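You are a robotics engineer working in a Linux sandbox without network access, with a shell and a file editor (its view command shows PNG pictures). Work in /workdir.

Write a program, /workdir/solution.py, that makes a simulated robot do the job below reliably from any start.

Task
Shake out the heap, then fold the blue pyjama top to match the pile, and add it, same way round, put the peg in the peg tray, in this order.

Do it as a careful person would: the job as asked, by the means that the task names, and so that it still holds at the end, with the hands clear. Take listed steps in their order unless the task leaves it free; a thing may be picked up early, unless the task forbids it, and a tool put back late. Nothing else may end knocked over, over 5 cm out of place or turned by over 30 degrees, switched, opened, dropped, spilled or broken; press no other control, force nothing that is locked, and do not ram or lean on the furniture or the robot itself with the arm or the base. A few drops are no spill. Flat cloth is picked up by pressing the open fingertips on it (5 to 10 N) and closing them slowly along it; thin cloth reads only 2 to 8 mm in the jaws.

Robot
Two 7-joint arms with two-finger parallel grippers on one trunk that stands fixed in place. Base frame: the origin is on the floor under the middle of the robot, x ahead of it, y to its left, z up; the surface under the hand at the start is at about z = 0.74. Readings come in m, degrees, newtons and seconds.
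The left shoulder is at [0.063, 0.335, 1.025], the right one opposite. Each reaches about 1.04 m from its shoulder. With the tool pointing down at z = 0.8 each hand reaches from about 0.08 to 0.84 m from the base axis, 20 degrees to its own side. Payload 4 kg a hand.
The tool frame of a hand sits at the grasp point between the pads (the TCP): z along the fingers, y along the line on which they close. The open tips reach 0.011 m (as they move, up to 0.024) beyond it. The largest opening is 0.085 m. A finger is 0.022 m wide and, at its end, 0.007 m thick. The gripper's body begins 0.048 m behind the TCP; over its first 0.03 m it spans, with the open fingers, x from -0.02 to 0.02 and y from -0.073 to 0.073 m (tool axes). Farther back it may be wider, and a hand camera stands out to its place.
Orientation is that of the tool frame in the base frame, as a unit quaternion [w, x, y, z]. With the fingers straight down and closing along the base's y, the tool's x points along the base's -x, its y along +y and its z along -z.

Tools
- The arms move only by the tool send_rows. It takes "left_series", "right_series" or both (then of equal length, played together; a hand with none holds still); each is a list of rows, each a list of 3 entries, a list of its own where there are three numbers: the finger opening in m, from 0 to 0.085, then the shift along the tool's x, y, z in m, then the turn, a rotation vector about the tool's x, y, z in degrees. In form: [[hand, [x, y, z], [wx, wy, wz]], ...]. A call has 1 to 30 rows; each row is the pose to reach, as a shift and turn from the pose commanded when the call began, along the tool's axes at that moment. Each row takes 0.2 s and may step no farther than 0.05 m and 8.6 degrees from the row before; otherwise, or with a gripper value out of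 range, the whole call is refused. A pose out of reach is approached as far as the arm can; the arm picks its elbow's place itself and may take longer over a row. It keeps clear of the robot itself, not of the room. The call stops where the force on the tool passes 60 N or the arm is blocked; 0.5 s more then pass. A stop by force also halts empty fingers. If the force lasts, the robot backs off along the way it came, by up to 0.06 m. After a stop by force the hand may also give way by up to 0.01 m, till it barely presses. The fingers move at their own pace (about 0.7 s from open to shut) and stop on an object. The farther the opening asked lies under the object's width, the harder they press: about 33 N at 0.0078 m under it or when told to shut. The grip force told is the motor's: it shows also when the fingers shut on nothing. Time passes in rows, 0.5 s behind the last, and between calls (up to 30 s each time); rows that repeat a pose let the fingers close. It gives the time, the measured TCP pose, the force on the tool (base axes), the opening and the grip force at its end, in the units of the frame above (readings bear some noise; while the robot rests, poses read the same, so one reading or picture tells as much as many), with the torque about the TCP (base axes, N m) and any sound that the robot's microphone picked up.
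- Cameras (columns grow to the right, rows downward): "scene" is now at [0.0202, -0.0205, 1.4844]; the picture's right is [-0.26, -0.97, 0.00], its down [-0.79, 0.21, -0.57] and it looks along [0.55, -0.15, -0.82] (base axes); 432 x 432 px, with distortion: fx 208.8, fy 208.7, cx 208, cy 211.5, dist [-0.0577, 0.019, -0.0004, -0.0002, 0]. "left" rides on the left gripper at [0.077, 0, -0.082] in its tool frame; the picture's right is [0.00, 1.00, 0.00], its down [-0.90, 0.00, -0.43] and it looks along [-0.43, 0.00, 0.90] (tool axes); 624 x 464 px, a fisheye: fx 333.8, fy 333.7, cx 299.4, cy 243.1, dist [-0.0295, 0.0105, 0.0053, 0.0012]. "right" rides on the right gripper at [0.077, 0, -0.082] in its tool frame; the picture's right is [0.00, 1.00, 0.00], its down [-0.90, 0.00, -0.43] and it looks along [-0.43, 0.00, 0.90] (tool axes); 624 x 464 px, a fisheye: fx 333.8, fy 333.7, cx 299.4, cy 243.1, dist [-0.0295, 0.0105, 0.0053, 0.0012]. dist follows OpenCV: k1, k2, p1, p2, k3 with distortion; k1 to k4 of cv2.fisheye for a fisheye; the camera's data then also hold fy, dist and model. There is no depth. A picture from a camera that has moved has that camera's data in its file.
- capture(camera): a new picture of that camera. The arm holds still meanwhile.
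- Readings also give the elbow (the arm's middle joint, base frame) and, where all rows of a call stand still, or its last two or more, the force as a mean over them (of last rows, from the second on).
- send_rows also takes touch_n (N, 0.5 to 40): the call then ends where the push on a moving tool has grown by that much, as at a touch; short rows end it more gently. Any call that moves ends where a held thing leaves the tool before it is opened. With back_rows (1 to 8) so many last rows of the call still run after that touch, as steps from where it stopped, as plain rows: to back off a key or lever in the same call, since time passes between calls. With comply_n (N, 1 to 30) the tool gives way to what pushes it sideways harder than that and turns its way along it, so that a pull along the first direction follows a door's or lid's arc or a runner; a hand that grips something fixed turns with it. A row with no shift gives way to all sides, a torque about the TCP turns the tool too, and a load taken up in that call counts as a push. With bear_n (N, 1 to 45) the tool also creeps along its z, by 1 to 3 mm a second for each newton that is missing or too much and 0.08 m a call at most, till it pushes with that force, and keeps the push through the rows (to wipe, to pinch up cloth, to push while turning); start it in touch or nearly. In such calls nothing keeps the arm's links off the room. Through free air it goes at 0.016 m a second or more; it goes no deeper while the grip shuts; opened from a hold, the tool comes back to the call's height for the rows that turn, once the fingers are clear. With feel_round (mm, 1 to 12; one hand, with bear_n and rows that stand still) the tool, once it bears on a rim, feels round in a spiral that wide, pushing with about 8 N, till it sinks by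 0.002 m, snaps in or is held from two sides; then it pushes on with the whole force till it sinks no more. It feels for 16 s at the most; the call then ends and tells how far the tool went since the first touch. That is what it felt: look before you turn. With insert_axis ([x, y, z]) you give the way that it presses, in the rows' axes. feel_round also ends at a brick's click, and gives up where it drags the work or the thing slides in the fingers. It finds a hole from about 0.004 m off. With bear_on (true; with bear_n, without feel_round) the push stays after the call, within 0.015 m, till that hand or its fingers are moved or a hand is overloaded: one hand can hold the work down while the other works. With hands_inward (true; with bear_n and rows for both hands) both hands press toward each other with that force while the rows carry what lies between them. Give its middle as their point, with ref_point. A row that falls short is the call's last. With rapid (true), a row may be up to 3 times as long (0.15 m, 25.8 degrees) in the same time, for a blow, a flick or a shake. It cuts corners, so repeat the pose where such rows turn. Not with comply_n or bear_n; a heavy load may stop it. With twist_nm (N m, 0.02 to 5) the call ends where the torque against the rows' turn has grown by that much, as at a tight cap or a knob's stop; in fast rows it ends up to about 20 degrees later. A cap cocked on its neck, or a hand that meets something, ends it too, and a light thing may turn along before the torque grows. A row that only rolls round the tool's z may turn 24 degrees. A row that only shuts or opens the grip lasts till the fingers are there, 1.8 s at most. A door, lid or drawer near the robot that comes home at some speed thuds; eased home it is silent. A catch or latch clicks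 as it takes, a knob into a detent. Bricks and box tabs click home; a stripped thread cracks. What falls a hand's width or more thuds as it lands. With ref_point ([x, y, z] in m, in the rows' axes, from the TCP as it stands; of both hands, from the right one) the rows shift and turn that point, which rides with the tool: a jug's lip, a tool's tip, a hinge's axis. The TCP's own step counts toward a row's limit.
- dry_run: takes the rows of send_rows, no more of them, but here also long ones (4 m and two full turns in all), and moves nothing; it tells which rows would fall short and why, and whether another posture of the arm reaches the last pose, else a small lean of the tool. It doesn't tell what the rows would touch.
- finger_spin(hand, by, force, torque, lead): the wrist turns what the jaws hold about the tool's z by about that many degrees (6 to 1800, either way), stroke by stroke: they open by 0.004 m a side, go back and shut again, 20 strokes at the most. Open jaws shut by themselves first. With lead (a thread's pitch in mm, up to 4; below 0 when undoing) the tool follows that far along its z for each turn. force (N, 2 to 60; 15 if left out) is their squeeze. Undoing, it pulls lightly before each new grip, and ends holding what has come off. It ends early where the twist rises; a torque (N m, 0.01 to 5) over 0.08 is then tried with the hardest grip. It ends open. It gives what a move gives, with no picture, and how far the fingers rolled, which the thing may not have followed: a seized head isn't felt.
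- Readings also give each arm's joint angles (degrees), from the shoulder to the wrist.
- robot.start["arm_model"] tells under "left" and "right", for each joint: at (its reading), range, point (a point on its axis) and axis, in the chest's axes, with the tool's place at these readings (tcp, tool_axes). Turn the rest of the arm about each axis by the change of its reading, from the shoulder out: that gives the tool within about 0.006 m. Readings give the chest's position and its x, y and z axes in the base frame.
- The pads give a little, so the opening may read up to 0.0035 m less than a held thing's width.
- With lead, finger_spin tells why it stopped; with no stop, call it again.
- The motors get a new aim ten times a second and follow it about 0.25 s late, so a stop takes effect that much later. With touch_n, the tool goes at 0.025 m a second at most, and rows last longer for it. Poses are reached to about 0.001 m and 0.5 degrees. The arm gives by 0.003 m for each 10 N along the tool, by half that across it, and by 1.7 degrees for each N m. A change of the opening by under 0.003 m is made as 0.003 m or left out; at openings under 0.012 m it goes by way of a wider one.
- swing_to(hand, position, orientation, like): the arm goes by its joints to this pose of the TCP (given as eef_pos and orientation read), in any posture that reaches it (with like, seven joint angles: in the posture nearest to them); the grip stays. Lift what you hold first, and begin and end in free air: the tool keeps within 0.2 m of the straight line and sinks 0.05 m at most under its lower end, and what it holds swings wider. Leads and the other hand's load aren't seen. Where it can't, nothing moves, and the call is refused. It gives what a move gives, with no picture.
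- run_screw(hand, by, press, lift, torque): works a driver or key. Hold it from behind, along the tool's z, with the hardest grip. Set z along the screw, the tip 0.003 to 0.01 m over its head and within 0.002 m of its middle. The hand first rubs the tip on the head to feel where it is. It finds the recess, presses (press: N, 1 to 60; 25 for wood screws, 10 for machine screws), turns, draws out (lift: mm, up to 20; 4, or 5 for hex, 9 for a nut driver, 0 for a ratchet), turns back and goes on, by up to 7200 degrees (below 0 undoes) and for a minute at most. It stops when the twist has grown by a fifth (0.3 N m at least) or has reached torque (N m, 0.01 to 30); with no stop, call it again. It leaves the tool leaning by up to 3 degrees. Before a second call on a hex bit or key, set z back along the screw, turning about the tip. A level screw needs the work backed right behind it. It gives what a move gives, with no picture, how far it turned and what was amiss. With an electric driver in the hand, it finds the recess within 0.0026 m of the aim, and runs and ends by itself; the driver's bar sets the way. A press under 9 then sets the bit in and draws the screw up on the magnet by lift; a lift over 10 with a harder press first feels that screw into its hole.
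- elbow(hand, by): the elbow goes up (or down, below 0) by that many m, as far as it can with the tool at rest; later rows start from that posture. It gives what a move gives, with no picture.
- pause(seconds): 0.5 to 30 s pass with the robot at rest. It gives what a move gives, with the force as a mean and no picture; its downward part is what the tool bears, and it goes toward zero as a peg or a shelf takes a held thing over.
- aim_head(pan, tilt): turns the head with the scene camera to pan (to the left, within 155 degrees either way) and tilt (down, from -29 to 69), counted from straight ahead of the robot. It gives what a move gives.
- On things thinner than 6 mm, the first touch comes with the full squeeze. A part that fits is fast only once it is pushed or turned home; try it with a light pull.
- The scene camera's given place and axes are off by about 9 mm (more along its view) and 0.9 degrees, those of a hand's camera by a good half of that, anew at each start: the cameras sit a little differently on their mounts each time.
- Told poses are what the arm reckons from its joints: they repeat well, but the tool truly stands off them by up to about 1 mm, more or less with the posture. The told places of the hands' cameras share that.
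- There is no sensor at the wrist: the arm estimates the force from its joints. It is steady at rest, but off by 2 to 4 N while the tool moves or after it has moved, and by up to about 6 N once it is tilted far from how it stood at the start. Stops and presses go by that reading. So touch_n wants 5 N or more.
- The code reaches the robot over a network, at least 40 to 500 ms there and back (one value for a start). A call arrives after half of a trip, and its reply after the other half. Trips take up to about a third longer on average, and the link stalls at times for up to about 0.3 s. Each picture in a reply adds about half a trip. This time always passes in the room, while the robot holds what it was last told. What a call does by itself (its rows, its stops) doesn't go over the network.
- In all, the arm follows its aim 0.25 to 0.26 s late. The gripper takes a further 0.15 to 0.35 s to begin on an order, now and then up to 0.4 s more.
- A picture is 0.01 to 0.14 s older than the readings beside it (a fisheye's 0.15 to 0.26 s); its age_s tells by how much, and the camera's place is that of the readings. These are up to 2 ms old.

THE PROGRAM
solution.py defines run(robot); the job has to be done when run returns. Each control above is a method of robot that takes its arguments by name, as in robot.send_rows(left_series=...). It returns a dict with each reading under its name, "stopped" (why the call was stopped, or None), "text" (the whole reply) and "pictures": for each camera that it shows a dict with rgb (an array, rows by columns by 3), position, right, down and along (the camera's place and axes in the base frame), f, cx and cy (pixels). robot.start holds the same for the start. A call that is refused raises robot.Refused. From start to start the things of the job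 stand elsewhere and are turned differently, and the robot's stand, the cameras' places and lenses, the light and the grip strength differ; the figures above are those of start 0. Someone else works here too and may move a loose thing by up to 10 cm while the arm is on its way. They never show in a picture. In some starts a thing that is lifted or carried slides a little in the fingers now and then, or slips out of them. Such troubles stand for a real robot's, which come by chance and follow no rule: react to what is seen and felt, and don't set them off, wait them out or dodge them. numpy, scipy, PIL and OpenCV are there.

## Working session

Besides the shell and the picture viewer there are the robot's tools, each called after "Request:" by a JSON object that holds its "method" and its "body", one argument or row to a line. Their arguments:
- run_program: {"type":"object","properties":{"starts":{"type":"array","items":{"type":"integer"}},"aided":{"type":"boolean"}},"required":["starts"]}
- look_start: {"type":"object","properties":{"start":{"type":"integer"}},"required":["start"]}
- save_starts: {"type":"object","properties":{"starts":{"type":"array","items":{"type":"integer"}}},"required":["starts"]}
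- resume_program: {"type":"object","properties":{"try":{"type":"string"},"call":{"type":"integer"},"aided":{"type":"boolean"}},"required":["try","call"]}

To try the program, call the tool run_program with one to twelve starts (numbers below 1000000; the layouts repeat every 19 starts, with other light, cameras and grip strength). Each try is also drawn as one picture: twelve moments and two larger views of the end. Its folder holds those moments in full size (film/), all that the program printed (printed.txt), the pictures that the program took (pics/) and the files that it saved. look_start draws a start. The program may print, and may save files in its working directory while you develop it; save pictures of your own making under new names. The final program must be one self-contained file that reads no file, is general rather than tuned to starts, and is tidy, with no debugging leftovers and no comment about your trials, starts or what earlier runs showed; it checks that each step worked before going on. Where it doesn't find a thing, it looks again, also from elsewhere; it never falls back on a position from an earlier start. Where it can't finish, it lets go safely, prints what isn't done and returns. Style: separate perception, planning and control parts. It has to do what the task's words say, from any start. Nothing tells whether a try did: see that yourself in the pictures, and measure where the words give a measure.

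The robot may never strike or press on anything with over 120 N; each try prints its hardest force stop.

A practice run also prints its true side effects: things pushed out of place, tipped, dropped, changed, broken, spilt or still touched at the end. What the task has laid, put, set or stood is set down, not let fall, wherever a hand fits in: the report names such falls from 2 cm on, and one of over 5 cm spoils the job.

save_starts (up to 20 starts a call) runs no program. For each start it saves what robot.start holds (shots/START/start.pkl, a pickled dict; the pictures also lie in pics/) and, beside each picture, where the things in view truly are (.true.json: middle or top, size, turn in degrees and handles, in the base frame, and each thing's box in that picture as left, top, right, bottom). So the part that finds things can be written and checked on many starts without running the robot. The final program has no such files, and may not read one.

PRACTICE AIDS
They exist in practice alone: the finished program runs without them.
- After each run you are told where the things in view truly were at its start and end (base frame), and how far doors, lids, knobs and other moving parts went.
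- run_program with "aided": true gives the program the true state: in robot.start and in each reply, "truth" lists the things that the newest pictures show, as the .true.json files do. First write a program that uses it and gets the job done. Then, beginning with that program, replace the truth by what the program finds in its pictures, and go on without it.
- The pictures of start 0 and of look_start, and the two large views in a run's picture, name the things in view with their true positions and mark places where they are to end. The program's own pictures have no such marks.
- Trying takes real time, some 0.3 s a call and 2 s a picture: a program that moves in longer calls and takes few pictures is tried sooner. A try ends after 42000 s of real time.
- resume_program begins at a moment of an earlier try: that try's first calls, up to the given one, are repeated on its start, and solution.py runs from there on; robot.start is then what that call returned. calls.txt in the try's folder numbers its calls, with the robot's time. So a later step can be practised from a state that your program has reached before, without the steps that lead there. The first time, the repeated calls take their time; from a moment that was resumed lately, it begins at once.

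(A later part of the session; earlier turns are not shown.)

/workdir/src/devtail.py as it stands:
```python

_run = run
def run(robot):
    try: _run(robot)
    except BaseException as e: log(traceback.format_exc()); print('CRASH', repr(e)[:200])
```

```bash
cd /workdir && ls && cat build.sh && cat src/a_head.py && cat src/b_perception.py
```

```text
__pycache__
build.sh
geo.py
kin.py
lg.sh
lib0.py
m1.txt
m2.txt
mock.py
old
pics
runs
sheet.py
shots
solution.py
src
start0
sv.py
t1.py
t2.py
t3.py
t4.py
t5.py
view
zoom.py
#!/bin/bash
# build.sh [final | dev [runfile]]
cd /workdir
if [ "$1" = final ]; then cat src/[a-f]_*.py > solution.py
else cat src/[a-f]_*.py src/devlog.py $2 src/devtail.py > solution.py; fi
python3 -m py_compile solution.py && wc -l solution.py
"""Shake out the blue pyjama top, fold it, add it to the pile, then put the peg in its tray.

The top is lifted, shaken and dragged out on the table until its hem shows. Held by the hem it is
laid flat on its front, collar toward the robot. Both sides are folded in and the hem is folded up
to the collar. Carrying the packet by its fold turns it over, so it reaches the pile front up.

Lengths are in m, angles in degrees; a height is counted from the table top.
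"""
from collections import namedtuple
from contextlib import suppress
from itertools import permutations, product

import cv2
import numpy as np
from scipy import ndimage, optimize
from scipy.spatial.transform import Rotation

HANDS = ('left', 'right')
SIDE = {'left': 1, 'right': -1}
TABLE_Z = 0.74
UP = np.array([0.0, 0.0, 1.0])
OPEN = 0.085
TIP = 0.024                                # the nearly shut fingertips reach this far beyond the TCP
CAMERA = np.array([0.077, 0.0, -0.082])    # a hand camera's place in the tool frame

# The cut of half a pyjama top lying flat, without its sleeve: u runs from the hem to the collar, w across.
CUT = {'hem': [(0.0, 0.0), (0.0, 0.151)],
       'side': [(0.0, 0.151), (0.1, 0.159), (0.25, 0.161)],
       'shoulder': [(0.432, 0.0), (0.443, 0.055), (0.395, 0.137)]}


class Failed(Exception):
    """A step did not work; the text says what went wrong."""


def unit(degrees):
    return np.array([np.cos(np.radians(degrees)), np.sin(np.radians(degrees))])


def heading(vector):
    return np.degrees(np.arctan2(vector[1], vector[0]))


def wrapped(degrees, period=360):
    return (degrees + period / 2) % period - period / 2


def length(vectors):
    return np.linalg.norm(vectors, axis=-1)


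def above(xy, height):
    return np.r_[xy, TABLE_Z + height]


def spaced(line, step):
    """Points at even steps along a polyline."""
    line = np.asarray(line, float)
    way = np.r_[0, np.cumsum(length(np.diff(line, axis=0)))]
    stops = np.linspace(0, way[-1], int(way[-1] / step) + 1)
    return np.stack([np.interp(stops, way, column) for column in line.T], 1)


class Frame:
    """An origin on the table with axes u and w; u points along angle, w to the left of it."""

    def __init__(self, x, y, angle):
        self.origin, self.angle = np.array([x, y]), angle
        self.axes = np.array([unit(angle), unit(angle + 90)])

    def world(self, uw):
        return self.origin + np.asarray(uw) @ self.axes

    def local(self, xy):
        return (np.asarray(xy) - self.origin) @ self.axes.T


# ------------------------------------------------------------------------------------ perception

CELL, GRID, CORNER = 0.002, (500, 750), np.array([1.05, 0.7])
GRID_XY = CORNER - np.indices(GRID).transpose(1, 2, 0) * CELL

# What a thing looks like: a test on its red and blue (see View), its least and largest area, its outline's height.
Looks = namedtuple('Looks', 'test least most height')
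LOOKS = {'top': Looks(lambda red, blue: (blue - red > 0.42) & (blue > -0.28 * red), 0.006, 0.3, 0.004),
         'pile': Looks(lambda red, blue: (blue < -0.2) & (red < -0.3 * blue) & (red > -0.3), 0.006, 0.1, 0.04),
         'peg': Looks(lambda red, blue: (red > 0.35) & (blue > -0.2), 0.0002, 0.003, 0.012),
         'tray': Looks(lambda red, blue: (red < -0.6) & (np.abs(blue) < -0.28 * red), 0.002, 0.03, 0.03),
         'print': Looks(lambda red, blue: (blue < -0.12) & (red < 0.05), 0.0001, 0.005, 0.004)}

Hem = namedtuple('Hem', 'frame corners slack')    # corners: by the sign of w; slack: its length beyond their distance
Pile = namedtuple('Pile', 'frame size height patch')    # u points to the collar


def sample(grid, xy):
    """Values of a table map at points of the base frame."""
    cells = np.moveaxis((CORNER - np.asarray(xy)) / CELL, -1, 0)
    values = ndimage.map_coordinates(grid.astype(np.float32, copy=False), cells.reshape(2, -1), order=1, mode='nearest')
    return values.reshape(cells.shape[1:])


def distance_to(mask):
    return cv2.distanceTransform((~mask).astype(np.uint8), cv2.DIST_L2, cv2.DIST_MASK_PRECISE).clip(0, 1000) * CELL


def project(camera, points):
    """Pixels at which a fisheye camera shows points."""
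    x, y, z = np.moveaxis((points - camera['position']) @ camera['axes'].T, -1, 0)
    radius = np.hypot(x, y) + 1e-9
    angle = np.arctan2(radius, z)
    scale = angle * (1 + sum(k * angle ** (2 * n + 2) for n, k in enumerate(camera['dist']))) / radius
    return np.stack([camera['f'] * x * scale + camera['cx'], camera['fy'] * y * scale + camera['cy']], -1)


def clear_pixels(camera, position, rotation, opening):
    """The part of a hand camera's picture that the lens covers and the gripper leaves free."""
    clear = np.zeros(camera['rgb'].shape[:2], np.uint8)
    cv2.circle(clear, (round(camera['cx']), round(camera['cy'])), round(camera['f']), 1, -1)
    clear[:3] = clear[-3:] = clear[:, :3] = clear[:, -3:] = 0
    finger = (-0.016, 0.016), (opening / 2 - 0.006, opening / 2 + 0.014), (-0.035, 0.028 - 0.14 * opening)
    linkage = (-0.02, 0.022), (opening / 4, 0.08), (-0.06, -0.018)
    body = (-0.03, 0.03), (0.0, 0.04), (-0.07, -0.04)
    for (xs, ys, zs), side in product((finger, linkage, body), (1, -1)):
        pixels = project(camera, position + rotation.apply(list(product(xs, side * np.linspace(*ys, 4), zs))))
        cv2.fillConvexPoly(clear, cv2.convexHull(pixels.astype(np.int32)), 0)
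    return clear


def remounted(camera, error):
    """The camera's data with a shift and a turn along its own axes put right."""
    return {**camera, 'position': camera['position'] + error[:3] @ camera['axes'],
            'axes': Rotation.from_rotvec(error[3:]).as_matrix() @ camera['axes']}


class View:
    """A picture redrawn as a map of the level plane at a height."""

    def __init__(self, camera, height):
        self.camera, self.height = camera, height
        pixels = project(camera, np.dstack([GRID_XY, np.full(GRID, TABLE_Z + height)])).astype(np.float32)
        self.rgb = cv2.remap(camera['rgb'], pixels, None, cv2.INTER_LINEAR)
        self.seen = cv2.remap(camera['clear'], pixels, None, cv2.INTER_NEAREST) > 0
        red, green, blue = np.log(cv2.GaussianBlur(self.rgb.astype(np.float32), (0, 0), 0.8) + 4).transpose(2, 0, 1)
        red, blue = red - green, blue - green
        table = self.seen & (np.abs(red - 0.07) < 0.2) & (np.abs(blue + 0.1) < 0.22)
        table &= length(GRID_XY - camera['position'][:2]) < 0.45
        if table.sum() < 500:
            raise Failed('the camera does not show the table')
        table &= green >= np.percentile(green[table], 60)
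        # Brightness and colour as log ratios to the table top, which cancels the light's cast.
        self.light, self.red, self.blue = (c - np.median(c[table]) for c in (green, red, blue))

    def colour(self, name):
        mask = LOOKS[name].test(self.red, self.blue) & self.seen & (self.light > -2.3)
        return cv2.morphologyEx(cv2.medianBlur(mask.astype(np.uint8), 3), cv2.MORPH_CLOSE, np.ones((3, 3))) > 0

    def find(self, name):
        """The largest patch that looks like the thing, or None."""
        contours = cv2.findContours(self.colour(name).astype(np.uint8), cv2.RETR_EXTERNAL, cv2.CHAIN_APPROX_NONE)[0]
        contours = [c for c in contours if LOOKS[name].least < cv2.contourArea(c) * CELL ** 2 < LOOKS[name].most]
        return Patch(self, max(contours, key=cv2.contourArea)) if contours else None

    def still_shows(self, name, patch):
        """Whether a thing lies where an earlier view had it, as far as this view reaches."""
        now = self.colour(name)
        return now.sum() > 0.2 * len(patch.points) and (patch.distance[now] < 0.007).mean() > 0.9

    def table_edge(self):
        """Points along the near edge of the table; none if it does not show."""
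        usable = distance_to(~self.seen) > 0.01
        drop = -np.gradient(cv2.GaussianBlur(np.exp(self.light), (0, 0), 1.5), axis=0) * usable
        share = (ndimage.maximum_filter1d(drop, 7, axis=0) > 0.03).sum(1) / np.maximum(usable.sum(1), 120)
        if share[:-16].max() < 0.7:
            return np.zeros((0, 2))
        first = np.argmax(share > 0.7)
        band = drop[first:first + 14]
        columns = np.flatnonzero(band.max(0) > 0.03)
        rows = first + band.argmax(0)[columns]
        before, peak, after = (drop[rows + k, columns] for k in (-1, 0, 1))
        rows = rows + np.clip(0.5 * (before - after) / (before - 2 * peak + after - 1e-9), -1, 1)
        points = CORNER - np.c_[rows, columns] * CELL
        return points[np.abs(points[:, 0] - np.median(points[:, 0])) < 0.004]

    def sharp_outlines(self):
        """Where things with long, crisp outlines stand; shadows are softer."""
        slope = np.hypot(*np.gradient(cv2.GaussianBlur(self.light, (0, 0), 1.0)))
        crisp = slope - cv2.GaussianBlur(slope, (0, 0), 4) > 0.012
        labels, _ = ndimage.label(crisp & (distance_to(~self.seen) > 0.01), np.ones((3, 3)))
        return (np.bincount(labels.ravel())[labels] > 80) & (labels > 0)


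class Patch:
    """The area that one thing covers in a view. Its outline runs anticlockwise in steps of CELL."""

    def __init__(self, view, contour):
        self.view = view
        self.mask = cv2.drawContours(np.zeros(GRID, np.uint8), [contour], -1, 1, -1) > 0
        line = ndimage.gaussian_filter1d(CORNER - contour[:, 0, ::-1] * CELL, 1.2, axis=0, mode='wrap')
        self.outline = spaced(np.vstack([line, line[:1]]), CELL)[:-1]
        self.points = GRID_XY[self.mask]
        self.middle = self.points.mean(0)
        self.area = len(self.points) * CELL ** 2
        self.distance = distance_to(self.mask) - distance_to(~self.mask)
        self.cut_off = GRID_XY[~view.seen & (self.distance < 0.005)]
        self.whole = not len(self.cut_off)

    def better_viewpoint(self):
        """The middle of the patch, reckoning with more of it where the view cuts it off."""
        middle = (self.outline.min(0) + self.outline.max(0)) / 2
        return middle if self.whole else middle + 0.04 * unit(heading(self.cut_off.mean(0) - middle))

    def rectangle(self, angle=None):
        """Frame and size of the smallest rectangle round the patch; u lies nearest to angle, or along the long side."""
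        middle, size, turned = cv2.minAreaRect(self.outline.astype(np.float32))
        angle = turned + 90 * (size[1] > size[0]) if angle is None else angle + wrapped(turned - angle, 90)
        frame = Frame(*middle, angle)
        return frame, np.ptp(frame.local(self.outline), axis=0) + CELL

    def span(self, frame, axis, at):
        """Least and greatest other coordinate of the patch where its u (axis 0) or w (axis 1) has a value."""
        local = frame.local(self.points)
        across = local[np.abs(local[:, axis] - at) < 0.007, 1 - axis]
        if not len(across):
            raise Failed('the top does not lie as it should')
        return np.array([across.min(), across.max()])

    def inside(self, xy, radius):
        """Middle of the part of the patch that lies round a point of its outline."""
        return self.points[length(self.points - xy) < radius].mean(0)

    def tips(self, widest):
        """Indices of the outline's outward corners that are sharper than widest."""
        back, ahead = (np.roll(self.outline, k, 0) - self.outline for k in (15, -15))
        angles = ndimage.gaussian_filter1d((heading(back.T) - heading(ahead.T)) % 360, 1, mode='wrap')
        return np.flatnonzero((angles == ndimage.minimum_filter1d(angles, 17, mode='wrap')) & (angles < widest))

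    def stitched(self):
        """For each point of the outline, whether a dark line of stitches runs just inside it."""
        inward = unit(heading((np.roll(self.outline, -6, 0) - np.roll(self.outline, 6, 0)).T) + 90).T
        light = sample(self.view.light, self.outline[:, None] + inward[:, None] * np.arange(0.005, 0.028, 0.001)[:, None])
        light = ndimage.uniform_filter1d(light, 15, axis=0, mode='wrap')
        return (np.minimum(light[:, :-10], light[:, 10:]) - light[:, 5:-5]).max(1) > 0.03

    def shows_print(self):
        """Whether the yellow moon on the top's front shows."""
        within = distance_to(self.distance > 0.04) > 0.043
        return (self.view.colour('print') & within).sum() * CELL ** 2 > LOOKS['print'].least


def mount_error(cameras, name):
    """How a hand camera truly sits on its mount.

    All pictures must agree on the table's edge, and the last two, taken from one point half a turn
    apart, also on the middle of a thing.
    """
    def seen_anew(camera, error, xy, height):
        rays = (np.c_[xy, np.full(len(xy), TABLE_Z + height)] - camera['position']) @ camera['axes'].T
        camera = remounted(camera, error)
        rays = rays @ camera['axes']
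        return (camera['position'] + rays * (TABLE_Z + height - camera['position'][2]) / rays[:, 2:])[:, :2]

    def misfits(error):
        parts = [error / [0.005, 0.005, 0.01, 0.007, 0.007, 0.005]]
        if edges:
            x = np.concatenate([seen_anew(camera, error, points, 0)[:, 0] for camera, points in edges])
            parts.append((x - x.mean()) / 0.002)
        if all(patch and patch.whole for patch in pair):
            first, second = (seen_anew(p.view.camera, error, p.middle[None], p.view.height)[0] for p in pair)
            parts.append((first - second) / 0.0005)
        return np.concatenate(parts)

    edges = [(camera, View(camera, 0).table_edge()) for camera in cameras]
    edges = [(camera, points[::len(points) // 12]) for camera, points in edges if len(points) > 50]
    pair = [View(camera, LOOKS[name].height).find(name) for camera in cameras[-2:]]
    return optimize.least_squares(misfits, np.zeros(6), x_scale=0.01, loss='soft_l1').x


def outline_height(first, second):
    """The height at which two views from different places agree on the middle of a thing."""
    slopes = [(p.view.camera['position'][:2] - p.middle) / (p.view.camera['position'][2] - TABLE_Z - p.view.height)
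              for p in (first, second)]
    closing = slopes[0] - slopes[1]
    return first.view.height + (second.middle - first.middle) @ closing / (closing @ closing)


def read_pile(patch):
    """The pile's rectangle; its collar is at the end with the darker seams."""
    frame, size = patch.rectangle()
    seams = np.abs(patch.view.light - cv2.GaussianBlur(patch.view.light, (0, 0), 3))
    spots = np.array(list(product(np.linspace(0.2, 0.38, 20), np.linspace(-0.25, 0.25, 30)))) * size
    ahead, behind = (sample(seams, frame.world(spots * end)).mean() for end in (1, -1))
    frame = Frame(*frame.origin, wrapped(frame.angle + 180 * (behind > ahead)))
    return Pile(frame, size, patch.view.height + 0.01, patch)


def find_hem(top):
    """The hem, if it lies open: an edge of its length with stitches along it or with square corners."""
    stitched, count = top.stitched(), len(top.outline)
    best, found = 0.65, None
    for first, last in permutations(top.tips(140), 2):
        between = (first + np.arange((last - first) % count)) % count
        ends = top.outline[[first, last]]
        chord = length(ends[1] - ends[0])
        if not (0.24 < chord < 0.335 and len(between) * CELL < 1.12 * chord):
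            continue
        frame = Frame(*ends.mean(0), heading(ends[1] - ends[0]) + 90)
        sides = [frame.world(spaced([(0.03, w), (0.13, w)], 0.01)) for w in (chord / 2 + 0.005, -chord / 2 - 0.005)]
        square = (np.abs(sample(top.distance, sides)) < 0.02).mean(1).min()
        score = stitched[between].mean() + square - 3 * abs(chord - 2 * CUT['hem'][1][1])
        if score > best:
            best, found = score, Hem(frame, {1: ends[0], -1: ends[1]}, len(between) * CELL - chord)
    return found


def fit_cut(top, guess, folded=0):
    """Fit the cut to the outline, but for the side that is folded in. Gives its frame and how well its worst part fits."""
    parts = [spaced(line, 0.01) * (1, side) for line in CUT.values() for side in (1, -1)]
    parts = [part[part[:, 1] * folded < 0.07] for part in parts]
    points = np.vstack(parts)
    pose = optimize.least_squares(lambda pose: sample(top.distance, Frame(*pose).world(points)), [*guess.origin, guess.angle],
                                  jac='3-point', diff_step=1e-3, loss='soft_l1', f_scale=0.005, x_scale=[1, 1, 300]).x
    frame = Frame(*pose)
    return frame, min((np.abs(sample(top.distance, frame.world(part))) < 0.012).mean() for part in parts if len(part))


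def outer_tips(top):
    """Corners of the outline, those that stick out most first."""
    tips = top.outline[top.tips(120)]
    return sorted(tips if len(tips) else top.outline, key=lambda tip: -length(tip - top.middle))


def is_neat(top, angle, pile):
    """Whether a packet is square and of the pile's size."""
    size = top.rectangle(angle)[1]
    return np.abs(size - pile.size).max() < 0.027 and top.area > 0.82 * size.prod()
```

```bash
cd /workdir && cat src/c_planning.py
```

```text
# -------------------------------------------------------------------------------------- planning

# Where a hand's fingertips go: its pinch, then the points it carries to, with the turn about the vertical at each.
# The jaws close along heading closing, give or take play. A rigid load keeps the lean that it was taken with.
Way = namedtuple('Way', 'points turns closing play rigid', defaults=[False])
# The tool's poses for a way (first over the pinch, last over the end) and the posture to begin in.
Route = namedtuple('Route', 'poses posture')


def fingers_down(yaw, lean=0.0):
    """Tool rotation(s): the jaws close along heading yaw + 90 and lean about that line."""
    yaw, lean = np.broadcast_arrays(yaw, lean)
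    return Rotation.from_euler('ZY', np.stack([yaw, 180 + lean], -1), degrees=True)


def camera_pose(xy, height, yaw, pitch=0.0):
    """Tool pose that holds the hand camera over a point, with that point in the free part of the picture."""
    rotation = Rotation.from_euler('y', -pitch, degrees=True) * fingers_down(yaw, 11)
    return above(xy, height) - rotation.apply(CAMERA), rotation


class Arm:
    """Kinematic model of one arm; every method works on a batch of postures."""

    RADII = np.array([0.05] * 3 + [0.07] + [0.05] * 4 + [0.055] + [0.045] * 3 + [0.03] * 2 + [0.02, 0.03, 0.04])
    TIP_BALL = 14
    COMFORT = np.array([30, 30, 30, 12, 40, 14, 25])    # joint margins below which a posture costs
    REACH = 0.3, 0.675                                  # easy distances of the wrist from the shoulder

    def __init__(self, start, hand):
        model = start['arm_model'][hand]
        chest, axes = np.array(start['chest position']), np.array(start['chest axes']).T
        self.side = SIDE[hand]
        self.rest = np.array(model['at'])
        self.low, self.high = np.array(model['range']).T
        self.low[3], self.high[3], self.low[5] = 18, self.high[3] + 4, -5    # no straight elbow or wrist
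        self.points = np.array(model['point']) @ axes.T + chest
        self.axes = np.array(model['axis']) @ axes.T
        self.axes /= length(self.axes)[:, None]
        self.tcp = axes @ model['tcp'] + chest
        self.tool = axes @ np.array(model['tool_axes']).T
        self.shoulder = self.points[1]
        self.hand_length = length(self.tcp - self.points[5]) + TIP

    def forward(self, joints):
        """TCP, tool axes, joint places and joint axes."""
        turn, shift = np.tile(np.eye(3), (len(joints), 1, 1)), np.zeros((len(joints), 3))
        points, axes = [], []
        for angles, point, axis in zip(np.radians(joints - self.rest).T, self.points, self.axes):
            points.append(turn @ point + shift)
            axes.append(turn @ axis)
            turn = turn @ Rotation.from_rotvec(angles[:, None] * axis).as_matrix()
            shift = points[-1] - turn @ point
        return turn @ self.tcp + shift, turn @ self.tool, np.stack(points, 1), np.stack(axes, 1)

    def follow(self, joints, position, rotation, steps=2):
        """Postures that the arm takes when it goes to nearby poses with the least joint motion."""
        for _ in range(steps):
            tcp, tool, points, axes = self.forward(joints)
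            error = np.hstack([position - tcp, 0.3 * (rotation * Rotation.from_matrix(tool).inv()).as_rotvec()])
            rates = np.concatenate([np.cross(axes, tcp[:, None] - points), 0.3 * axes], 2)
            step = (rates @ np.linalg.solve(rates.transpose(0, 2, 1) @ rates + 2e-4 * np.eye(6), error[..., None]))[..., 0]
            joints = joints + np.degrees(step) / np.maximum(1, 2 * np.abs(step).max(1))[:, None]
        return joints

    def posture(self, position, rotation, swivel):
        """Elbow-up postures for poses, with the elbow swung outward by swivel degrees."""
        bearing = heading((position - self.shoulder).T)
        yaw = heading(rotation.apply([0, 1, 0]).T) - 90
        roll = -self.side * wrapped(yaw - bearing - 180)
        joints = np.tile([0.0, 30, 0, 85, 0, 65, 0], (len(position), 1))
        joints[:, 0], joints[:, 2], joints[:, 4] = -self.side * bearing - 0.9 * swivel, -1.1 * swivel, 0.6 * swivel
        joints[:, 6] = np.clip(roll - 0.3 * swivel, -160, 160)
        return self.follow(joints, position, rotation, 12)

    def balls(self, joints):
        """Middles of the balls (of RADII) that stand for the links, the gripper and its camera."""
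        tcp, tool, points, _ = self.forward(joints)
        x, y, z = tool.transpose(2, 0, 1)
        shoulder, elbow, wrist = points[:, 1], points[:, 3], points[:, 5]
        return np.stack([shoulder + (elbow - shoulder) * t for t in (0.4, 0.6, 0.8, 1)]
                        + [elbow + (wrist - elbow) * t for t in (0.2, 0.4, 0.6, 0.8, 1)]
                        + [tcp - z * back for back in (0.24, 0.17, 0.11)]
                        + [tcp - z * 0.06 + y * out for out in (-0.03, 0.03)]
                        + [tcp, tcp - z * 0.09 + x * 0.077, tcp - z * 0.17 + x * 0.05], 1)

    def within_reach(self, tip, rotation):
        """The rotations, leant to or from the shoulder as little as lets the fingertips reach a point."""
        leans = np.array(sorted(range(-39, 72, 3), key=abs))
        tilts = Rotation.from_rotvec(leans[:, None] * np.r_[unit(heading(tip - self.shoulder) - 90), 0], degrees=True)
        wrists = tip - self.hand_length * np.einsum('lij,nj->nli', tilts.as_matrix(), rotation.apply(UP))
        distances = length(wrists - self.shoulder)
        return tilts[np.abs(distances - distances.clip(*self.REACH)).argmin(1)] * rotation

    def vantage(self, xy, height, yaw=None, pitch=20):
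        """A camera pose over a point, or as near to it as the arm easily reaches."""
        for share in np.arange(0, 0.8, 0.02):
            pose = camera_pose(xy + share * (self.shoulder[:2] - xy), height, 180 - 90 * self.side if yaw is None else yaw, pitch)
            if length(pose[0] - pose[1].apply(UP) * (self.hand_length - TIP) - self.shoulder) < self.REACH[1]:
                break
        return pose


class Room:
    """What stands on the table, and the free lane in front of the robot in which the top is folded."""

    def __init__(self, edge, outlines, top, pile):
        self.edge, self.pile = edge, pile
        self.others = distance_to(outlines & (GRID_XY[..., 0] > edge + 0.03) & (top.distance > 0.06) & (pile.patch.distance > 0.08))
        xs, ys = edge + np.arange(0.03, 0.5, 0.02), np.arange(-0.1, 0.3, 0.01)
        self.lane = max(ys, key=lambda y: min(self.clearance([(x, y) for x in xs]).min(), 0.22) - 0.1 * abs(y - 0.03))
        self.hem_x = max(0.7, edge + 0.455)

    def clearance(self, xy):
        """Distance from the other things and from the board under the pile."""
        return np.minimum(sample(self.others, xy) + 0.01, sample(self.pile.patch.distance, xy) - 0.035)

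    def support(self, xy):
        """Height of what cloth lies on at a point."""
        return self.pile.height if sample(self.pile.patch.distance, [xy])[0] < 0.012 else 0.0

    def spot(self, x, gap=0.0):
        """The point at x nearest to the lane round which hands that far apart come down freely."""
        def cost(y):
            return abs(y - self.lane) + 5 * np.maximum(0, 0.04 - self.clearance([(x, y - gap / 2), (x, y + gap / 2)])).sum()

        return np.array([x, min(self.lane + np.arange(-0.1, 0.11, 0.01), key=cost)])

    def gaps(self, balls):
        """Free space round the balls of an arm; things of unknown height count as 0.1 tall."""
        heights = balls[..., 2] - TABLE_Z
        over_table = heights + (np.arange(len(Arm.RADII)) == Arm.TIP_BALL)
        return np.minimum.reduce([over_table, np.maximum(sample(self.others, balls[..., :2]) - 0.01, heights - 0.1),
                                  np.maximum(sample(self.pile.patch.distance, balls[..., :2]), heights - self.pile.height)]) - Arm.RADII


class Planner:
    """Chooses how the hands are held along their ways: clear of joint limits, the room and each other."""

    Option = namedtuple('Option', 'cost balls route')

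    def __init__(self, arms, room):
        self.arms, self.room = arms, room

    def options(self, hand, way):
        """The cheapest routes for one hand."""
        arm = self.arms[hand]
        offsets = [yaw for yaw in range(0, 360, 30) if abs(wrapped(yaw, 180)) <= way.play]
        leans = [(0, 1)] + list(product((-36, -24, -12, 12, 24, 36), (1,) if way.rigid else (1, 0)))
        offset, lean, kept, swivel = np.array([(o, *l, s) for o, l, s in product(offsets, leans, (0, 25, 50))], float).T
        points = [way.points[0] + 0.17 * UP, *way.points, way.points[-1] + 0.17 * UP]
        poses = []
        for index, (point, turn) in enumerate(zip(points, [0, *way.turns, way.turns[-1]])):
            rotation = fingers_down(way.closing - 90 + offset + turn, lean * kept if index > 1 else lean)
            if index in (0, len(points) - 1) or (index > 1 and not way.rigid):
                rotation = arm.within_reach(point, rotation)
            lowest_edge = 0.011 * np.abs(rotation.apply([1, 0, 0])[:, 2:])
            poses.append((point - TIP * rotation.apply(UP) + lowest_edge * UP, rotation))
        postures = joints = arm.posture(*poses[0], swivel)
        strain, balls = 0, []
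        for (start, first), (end, last) in zip(poses, poses[1:]):
            for t in (0.3, 0.65, 1):
                position = start + (end - start) * t
                joints = arm.follow(joints, position, first * Rotation.from_rotvec((first.inv() * last).as_rotvec() * t))
                balls.append(arm.balls(joints))
                margins = np.minimum(joints - arm.low, arm.high - joints)
                strain = np.maximum(strain, (np.maximum(0, 1 - margins / arm.COMFORT) ** 2).sum(1)
                                    + 300 * np.maximum(0, length(balls[-1][:, arm.TIP_BALL] - position) - 0.002))
        balls = np.stack(balls, 1).astype(np.float32)
        costs = (strain + np.maximum(0, 0.6 - self.room.gaps(balls).min((1, 2)) / 0.025) ** 2 + (lean / 45) ** 2 + swivel / 400
                 + (wrapped(offset, 180) / max(way.play, 1)) ** 2 * (0.5 if way.play < 90 else 0.1))
        return [self.Option(costs[i], balls[i], Route([(p[i], r[int(i)]) for p, r in poses], postures[i]))
                for i in np.argsort(costs)[:48]]

    def cheapest(self, ways):
        """Cost and routes for the ways of one hand or of both."""
        options = {hand: self.options(hand, way) for hand, way in ways.items()}
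        best, routes = np.inf, None
        for choice in sorted(product(*options.values()), key=lambda choice: sum(option.cost for option in choice)):
            cost = sum(option.cost for option in choice)
            if cost > best:
                break
            if len(choice) == 2:
                gap = (length(choice[0].balls[:, :, None] - choice[1].balls[:, None]) - Arm.RADII[:, None] - Arm.RADII).min()
                cost += 1.5 * max(0, 1 - gap / 0.05) ** 2
            if cost < best:
                best, routes = cost, {hand: option.route for hand, option in zip(options, choice)}
        return best, routes

    def routes(self, *alternatives):
        """Routes per hand for the cheapest of some sets of ways."""
        cost, routes = min(map(self.cheapest, alternatives), key=lambda plan: plan[0])
        if cost > 9:
            raise Failed('the arms cannot reach there')
        return routes


def pair_of_tips(top, held):
    """Two tips to spread the top between, or None: the outermost free tip, with the nearest one that was just held."""
    tips = outer_tips(top)
    kept = [min(tips, key=lambda tip: length(tip - place)) for place in held]
    kept = [tip for tip, place in zip(kept, held) if length(tip - place) < 0.08] or tips[:1]
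    for tip in tips:
        partner = min(kept, key=lambda other: length(other - tip))
        if length(partner - tip) > (0.2 if len(held) == 2 else 0.33) and length(tip - top.middle) > 0.1:
            return partner, tip
    return None


def right_side(top, hem, right_corner):
    """The sign of w at the hem corner that the right hand must hold to lay the top on its front."""
    if top.shows_print():
        return -1
    return 1 if right_corner is None else min(hem.corners, key=lambda side: length(hem.corners[side] - right_corner))


def ready_to_fold(room, top, hem, patient):
    """The top's frame if it lies flat on its front in the lane, collar toward the robot, both sleeves out; else None."""
    body, fit = fit_cut(top, hem.frame)
    w = body.local(top.outline)[:, 1]
    placed = abs(wrapped(body.angle - 180)) < 20 and length(body.origin - (room.hem_x, room.lane)) < 0.09
    sleeves = min(w.max(), -w.min()) > 0.172
    return body if placed and not top.shows_print() and (fit > 0.6 and sleeves if patient else fit > 0.3) else None


def pair_ways(grips, closing, play, stations):
    """Ways for two hands that hold cloth between them; a station is (middle, turn, gap, height)."""
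    across = heading(grips['left'] - grips['right'])
    return {hand: Way([grips[hand]] + [above(middle + SIDE[hand] * gap / 2 * unit(across + turn), height)
                                       for middle, turn, gap, height in stations],
                      [0] + [station[1] for station in stations], closing, play) for hand in HANDS}


def raising(grips, goal, across, gap):
    """Three stations that lift the cloth clear to a goal, the left hand at heading across from the right."""
    middle, line = (grips['left'] + grips['right'])[:2] / 2, grips['left'] - grips['right']
    turn = wrapped(across - heading(line))
    return [(0.9 * middle + 0.1 * goal, 0.1 * turn, min(gap, length(line)), 0.19),
            (0.45 * middle + 0.55 * goal, 0.55 * turn, gap, 0.38), (goal, turn, gap, 0.5)]


def grip_at(room, xy, height):
    return above(xy, room.support(xy) + height)


def ways_by_one_tip(room, top, tip):
    """Lift the top by a tip and drag it out toward the robot."""
    grip = top.inside(tip, 0.045)
    hang = room.spot(room.edge + 0.28)
    points = [grip_at(room, grip, 0.012), above(0.7 * grip + 0.3 * hang, 0.27), above(hang, 0.57)]
    points += [above(room.spot(room.edge + x), height) for x, height in ((0.56, 0.46), (0.4, 0.25), (0.08, 0.015))]
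    return [{hand: Way(points, [0] * len(points), heading(grip - tip), 90)} for hand in HANDS]


def ways_by_two_tips(room, top, tips, widest=0.48):
    """Lift the top by two tips, stretch it and lay it out toward the robot."""
    alternatives = []
    for order in (tips, tips[::-1]):
        grips = {hand: grip_at(room, top.inside(tip, 0.045), 0.01) for hand, tip in zip(HANDS, order)}
        line = grips['left'] - grips['right']
        stations = raising(grips, room.spot(room.edge + 0.3), 90, min(length(line), 0.4) - 0.02)
        hang, turn = stations[-1][:2]
        stations += [(hang, turn, widest, 0.5), (room.spot(room.edge + 0.52), turn, widest, 0.37),
                     (room.spot(room.edge + 0.35), turn, widest, 0.22), (room.spot(room.edge + 0.08, widest), turn, widest, 0.014)]
        if abs(turn) < 135:
            alternatives.append(pair_ways(grips, heading(line), 90, stations))
    return alternatives


def hem_grips(room, top, hem, right):
    """Where the hands pinch the hem, the right one at the corner whose w has that sign, and their gap once it is taut."""
    grips = {hand: grip_at(room, top.inside(hem.corners[-SIDE[hand] * right], 0.05), 0.005) for hand in HANDS}
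    return grips, length(grips['left'] - grips['right']) + hem.slack


def ways_to_lay_flat(room, top, hem, right):
    """Lift the top by its hem and lay it down away from the robot."""
    grips, gap = hem_grips(room, top, hem, right)
    stations = raising(grips, np.array([room.hem_x - 0.42, room.lane]), 90, gap)
    stations += [(np.array([room.hem_x - back, room.lane]), stations[-1][1], gap, height)
                 for back, height in ((0.45, 0.44), (0.27, 0.31), (0.0, 0.012))]
    return [pair_ways(grips, hem.frame.angle, 60, stations)]


def ways_to_turn_hem(room, top, hem, right):
    """Lay the hem along the lane, where the hands can change corners."""
    grips, gap = hem_grips(room, top, hem, right)
    middle = np.array([room.edge + 0.25, room.lane])
    alternatives = []
    for across, side in product((0, 180), (1, -1)):
        stations = raising(grips, middle, across, gap)
        turn = stations[-1][1]
        stations += [(middle + (0, side * y), turn, gap, height) for y, height in ((-0.1, 0.4), (-0.1, 0.22), (0.0, 0.13), (0.11, 0.012))]
        if abs(turn) < 135:
            alternatives.append(pair_ways(grips, hem.frame.angle, 60, stations))
    return alternatives


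def arc(start, direction, travel, first, last):
    """Points of a fold from a pinch at height first to a release at height last."""
    return [above(start + unit(direction) * travel * (1 - np.cos(t * np.pi)) / 2,
                  first + (last - first) * t + 0.4 * travel * np.sin(t * np.pi)) for t in (0, 0.25, 0.5, 0.75, 1)]


def ways_to_fold_side(top, body, side, half, opening):
    """Fold a side and its sleeve in, at half the packet's width; at the hem a little more, where the flap springs back."""
    uw = body.local(top.points) * (1, side)
    outermost = uw[np.argmax(np.where(uw[:, 0] > 0.26, uw @ (0.3, 1), -1))]
    sleeve = uw[length(uw - outermost) < 0.03, 0].mean()
    inward = body.angle - 90 * side
    ways = []
    for u, line, release in ((0.022, half - 0.005, 0.012), (sleeve, half, 0.018)):
        w = (side * top.span(body, 0, u)).max() - 0.021
        travel = 2 * (w - opening / 2 - line)    # closing the jaws draws the cloth in by half their opening
        if travel < 0.02:
            raise Failed('the top is too narrow to fold')
        ways.append(Way(arc(body.world((u, side * w)), inward, travel, 0.004, release), [0] * 5, inward, 30))
    return [dict(zip(HANDS, order)) for order in (ways, ways[::-1])]


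def end_grips(top, frame, inward, sideways):
    """Places (u, w) near both corners of the end from which u runs, by the hand that is nearer."""
    start = frame.local(top.outline)[:, 0].min()
    across = top.span(frame, 0, start + 0.035) + (sideways, -sideways)
    hands = HANDS if abs(wrapped(frame.angle)) > 90 else HANDS[::-1]
    return {hand: np.array([top.span(frame, 1, w)[0] + inward, w]) for hand, w in zip(hands, across)}


def ways_to_fold_in_half(top, strip, opening):
    """Bring the hem up to the collar."""
    collar = strip.local(top.outline)[:, 0].max()
    return [{hand: Way(arc(strip.world(grip), strip.angle, collar - 0.008 - opening / 2 - grip[0], 0.008, 0.025), [0] * 5, strip.angle, 30)
             for hand, grip in end_grips(top, strip, 0.021, 0.024).items()}]


def ways_to_pile(room, top, packet, size, aim):
    """Lift the packet by its fold, set its collar on the pile and lay the rest down front up, at aim in the pile's frame."""
    pile = room.pile
    grips = {hand: grip_at(room, packet.world(grip), 0.015) for hand, grip in end_grips(top, packet, 0.012, 0.028).items()}
    middle, gap = (grips['left'] + grips['right'])[:2] / 2, length(grips['left'] - grips['right'])
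    turn, hang, ahead = wrapped(pile.frame.angle - packet.angle, 180), size[0] - 0.032, unit(packet.angle)
    end = size[0] / 2 - hang
    stations = [(middle + 0.05 * ahead, 0, gap, room.support(middle) + 0.12), (middle + 0.12 * ahead, 0, gap, pile.height + hang + 0.04)]
    stations += [(pile.frame.world(aim + (u, 0)), turn, gap, pile.height + height) for u, height in
                 ((0.13, hang + 0.04), (0.11, hang - 0.005), (0.02, 0.62 * hang), (end + 0.03, 0.05), (end, 0.018))]
    return [pair_ways(grips, packet.angle, 30, stations)]


def ways_for_peg(peg, tray):
    """Take the peg across its middle and bring it low over the tray's rim, to lie along the tray."""
    start, goal = peg.rectangle()[0], tray.rectangle()[0]
    points = [above(start.origin, 0.003), above(start.origin, 0.075), above(goal.origin, 0.075), above(goal.origin, 0.003)]
    turn = wrapped(goal.angle - start.angle, 180)
    return [{hand: Way(points, [0, 0, by, by], start.angle + 90, 0, rigid=True)}
            for hand in HANDS for by in (turn, turn - np.copysign(180, turn))]
```

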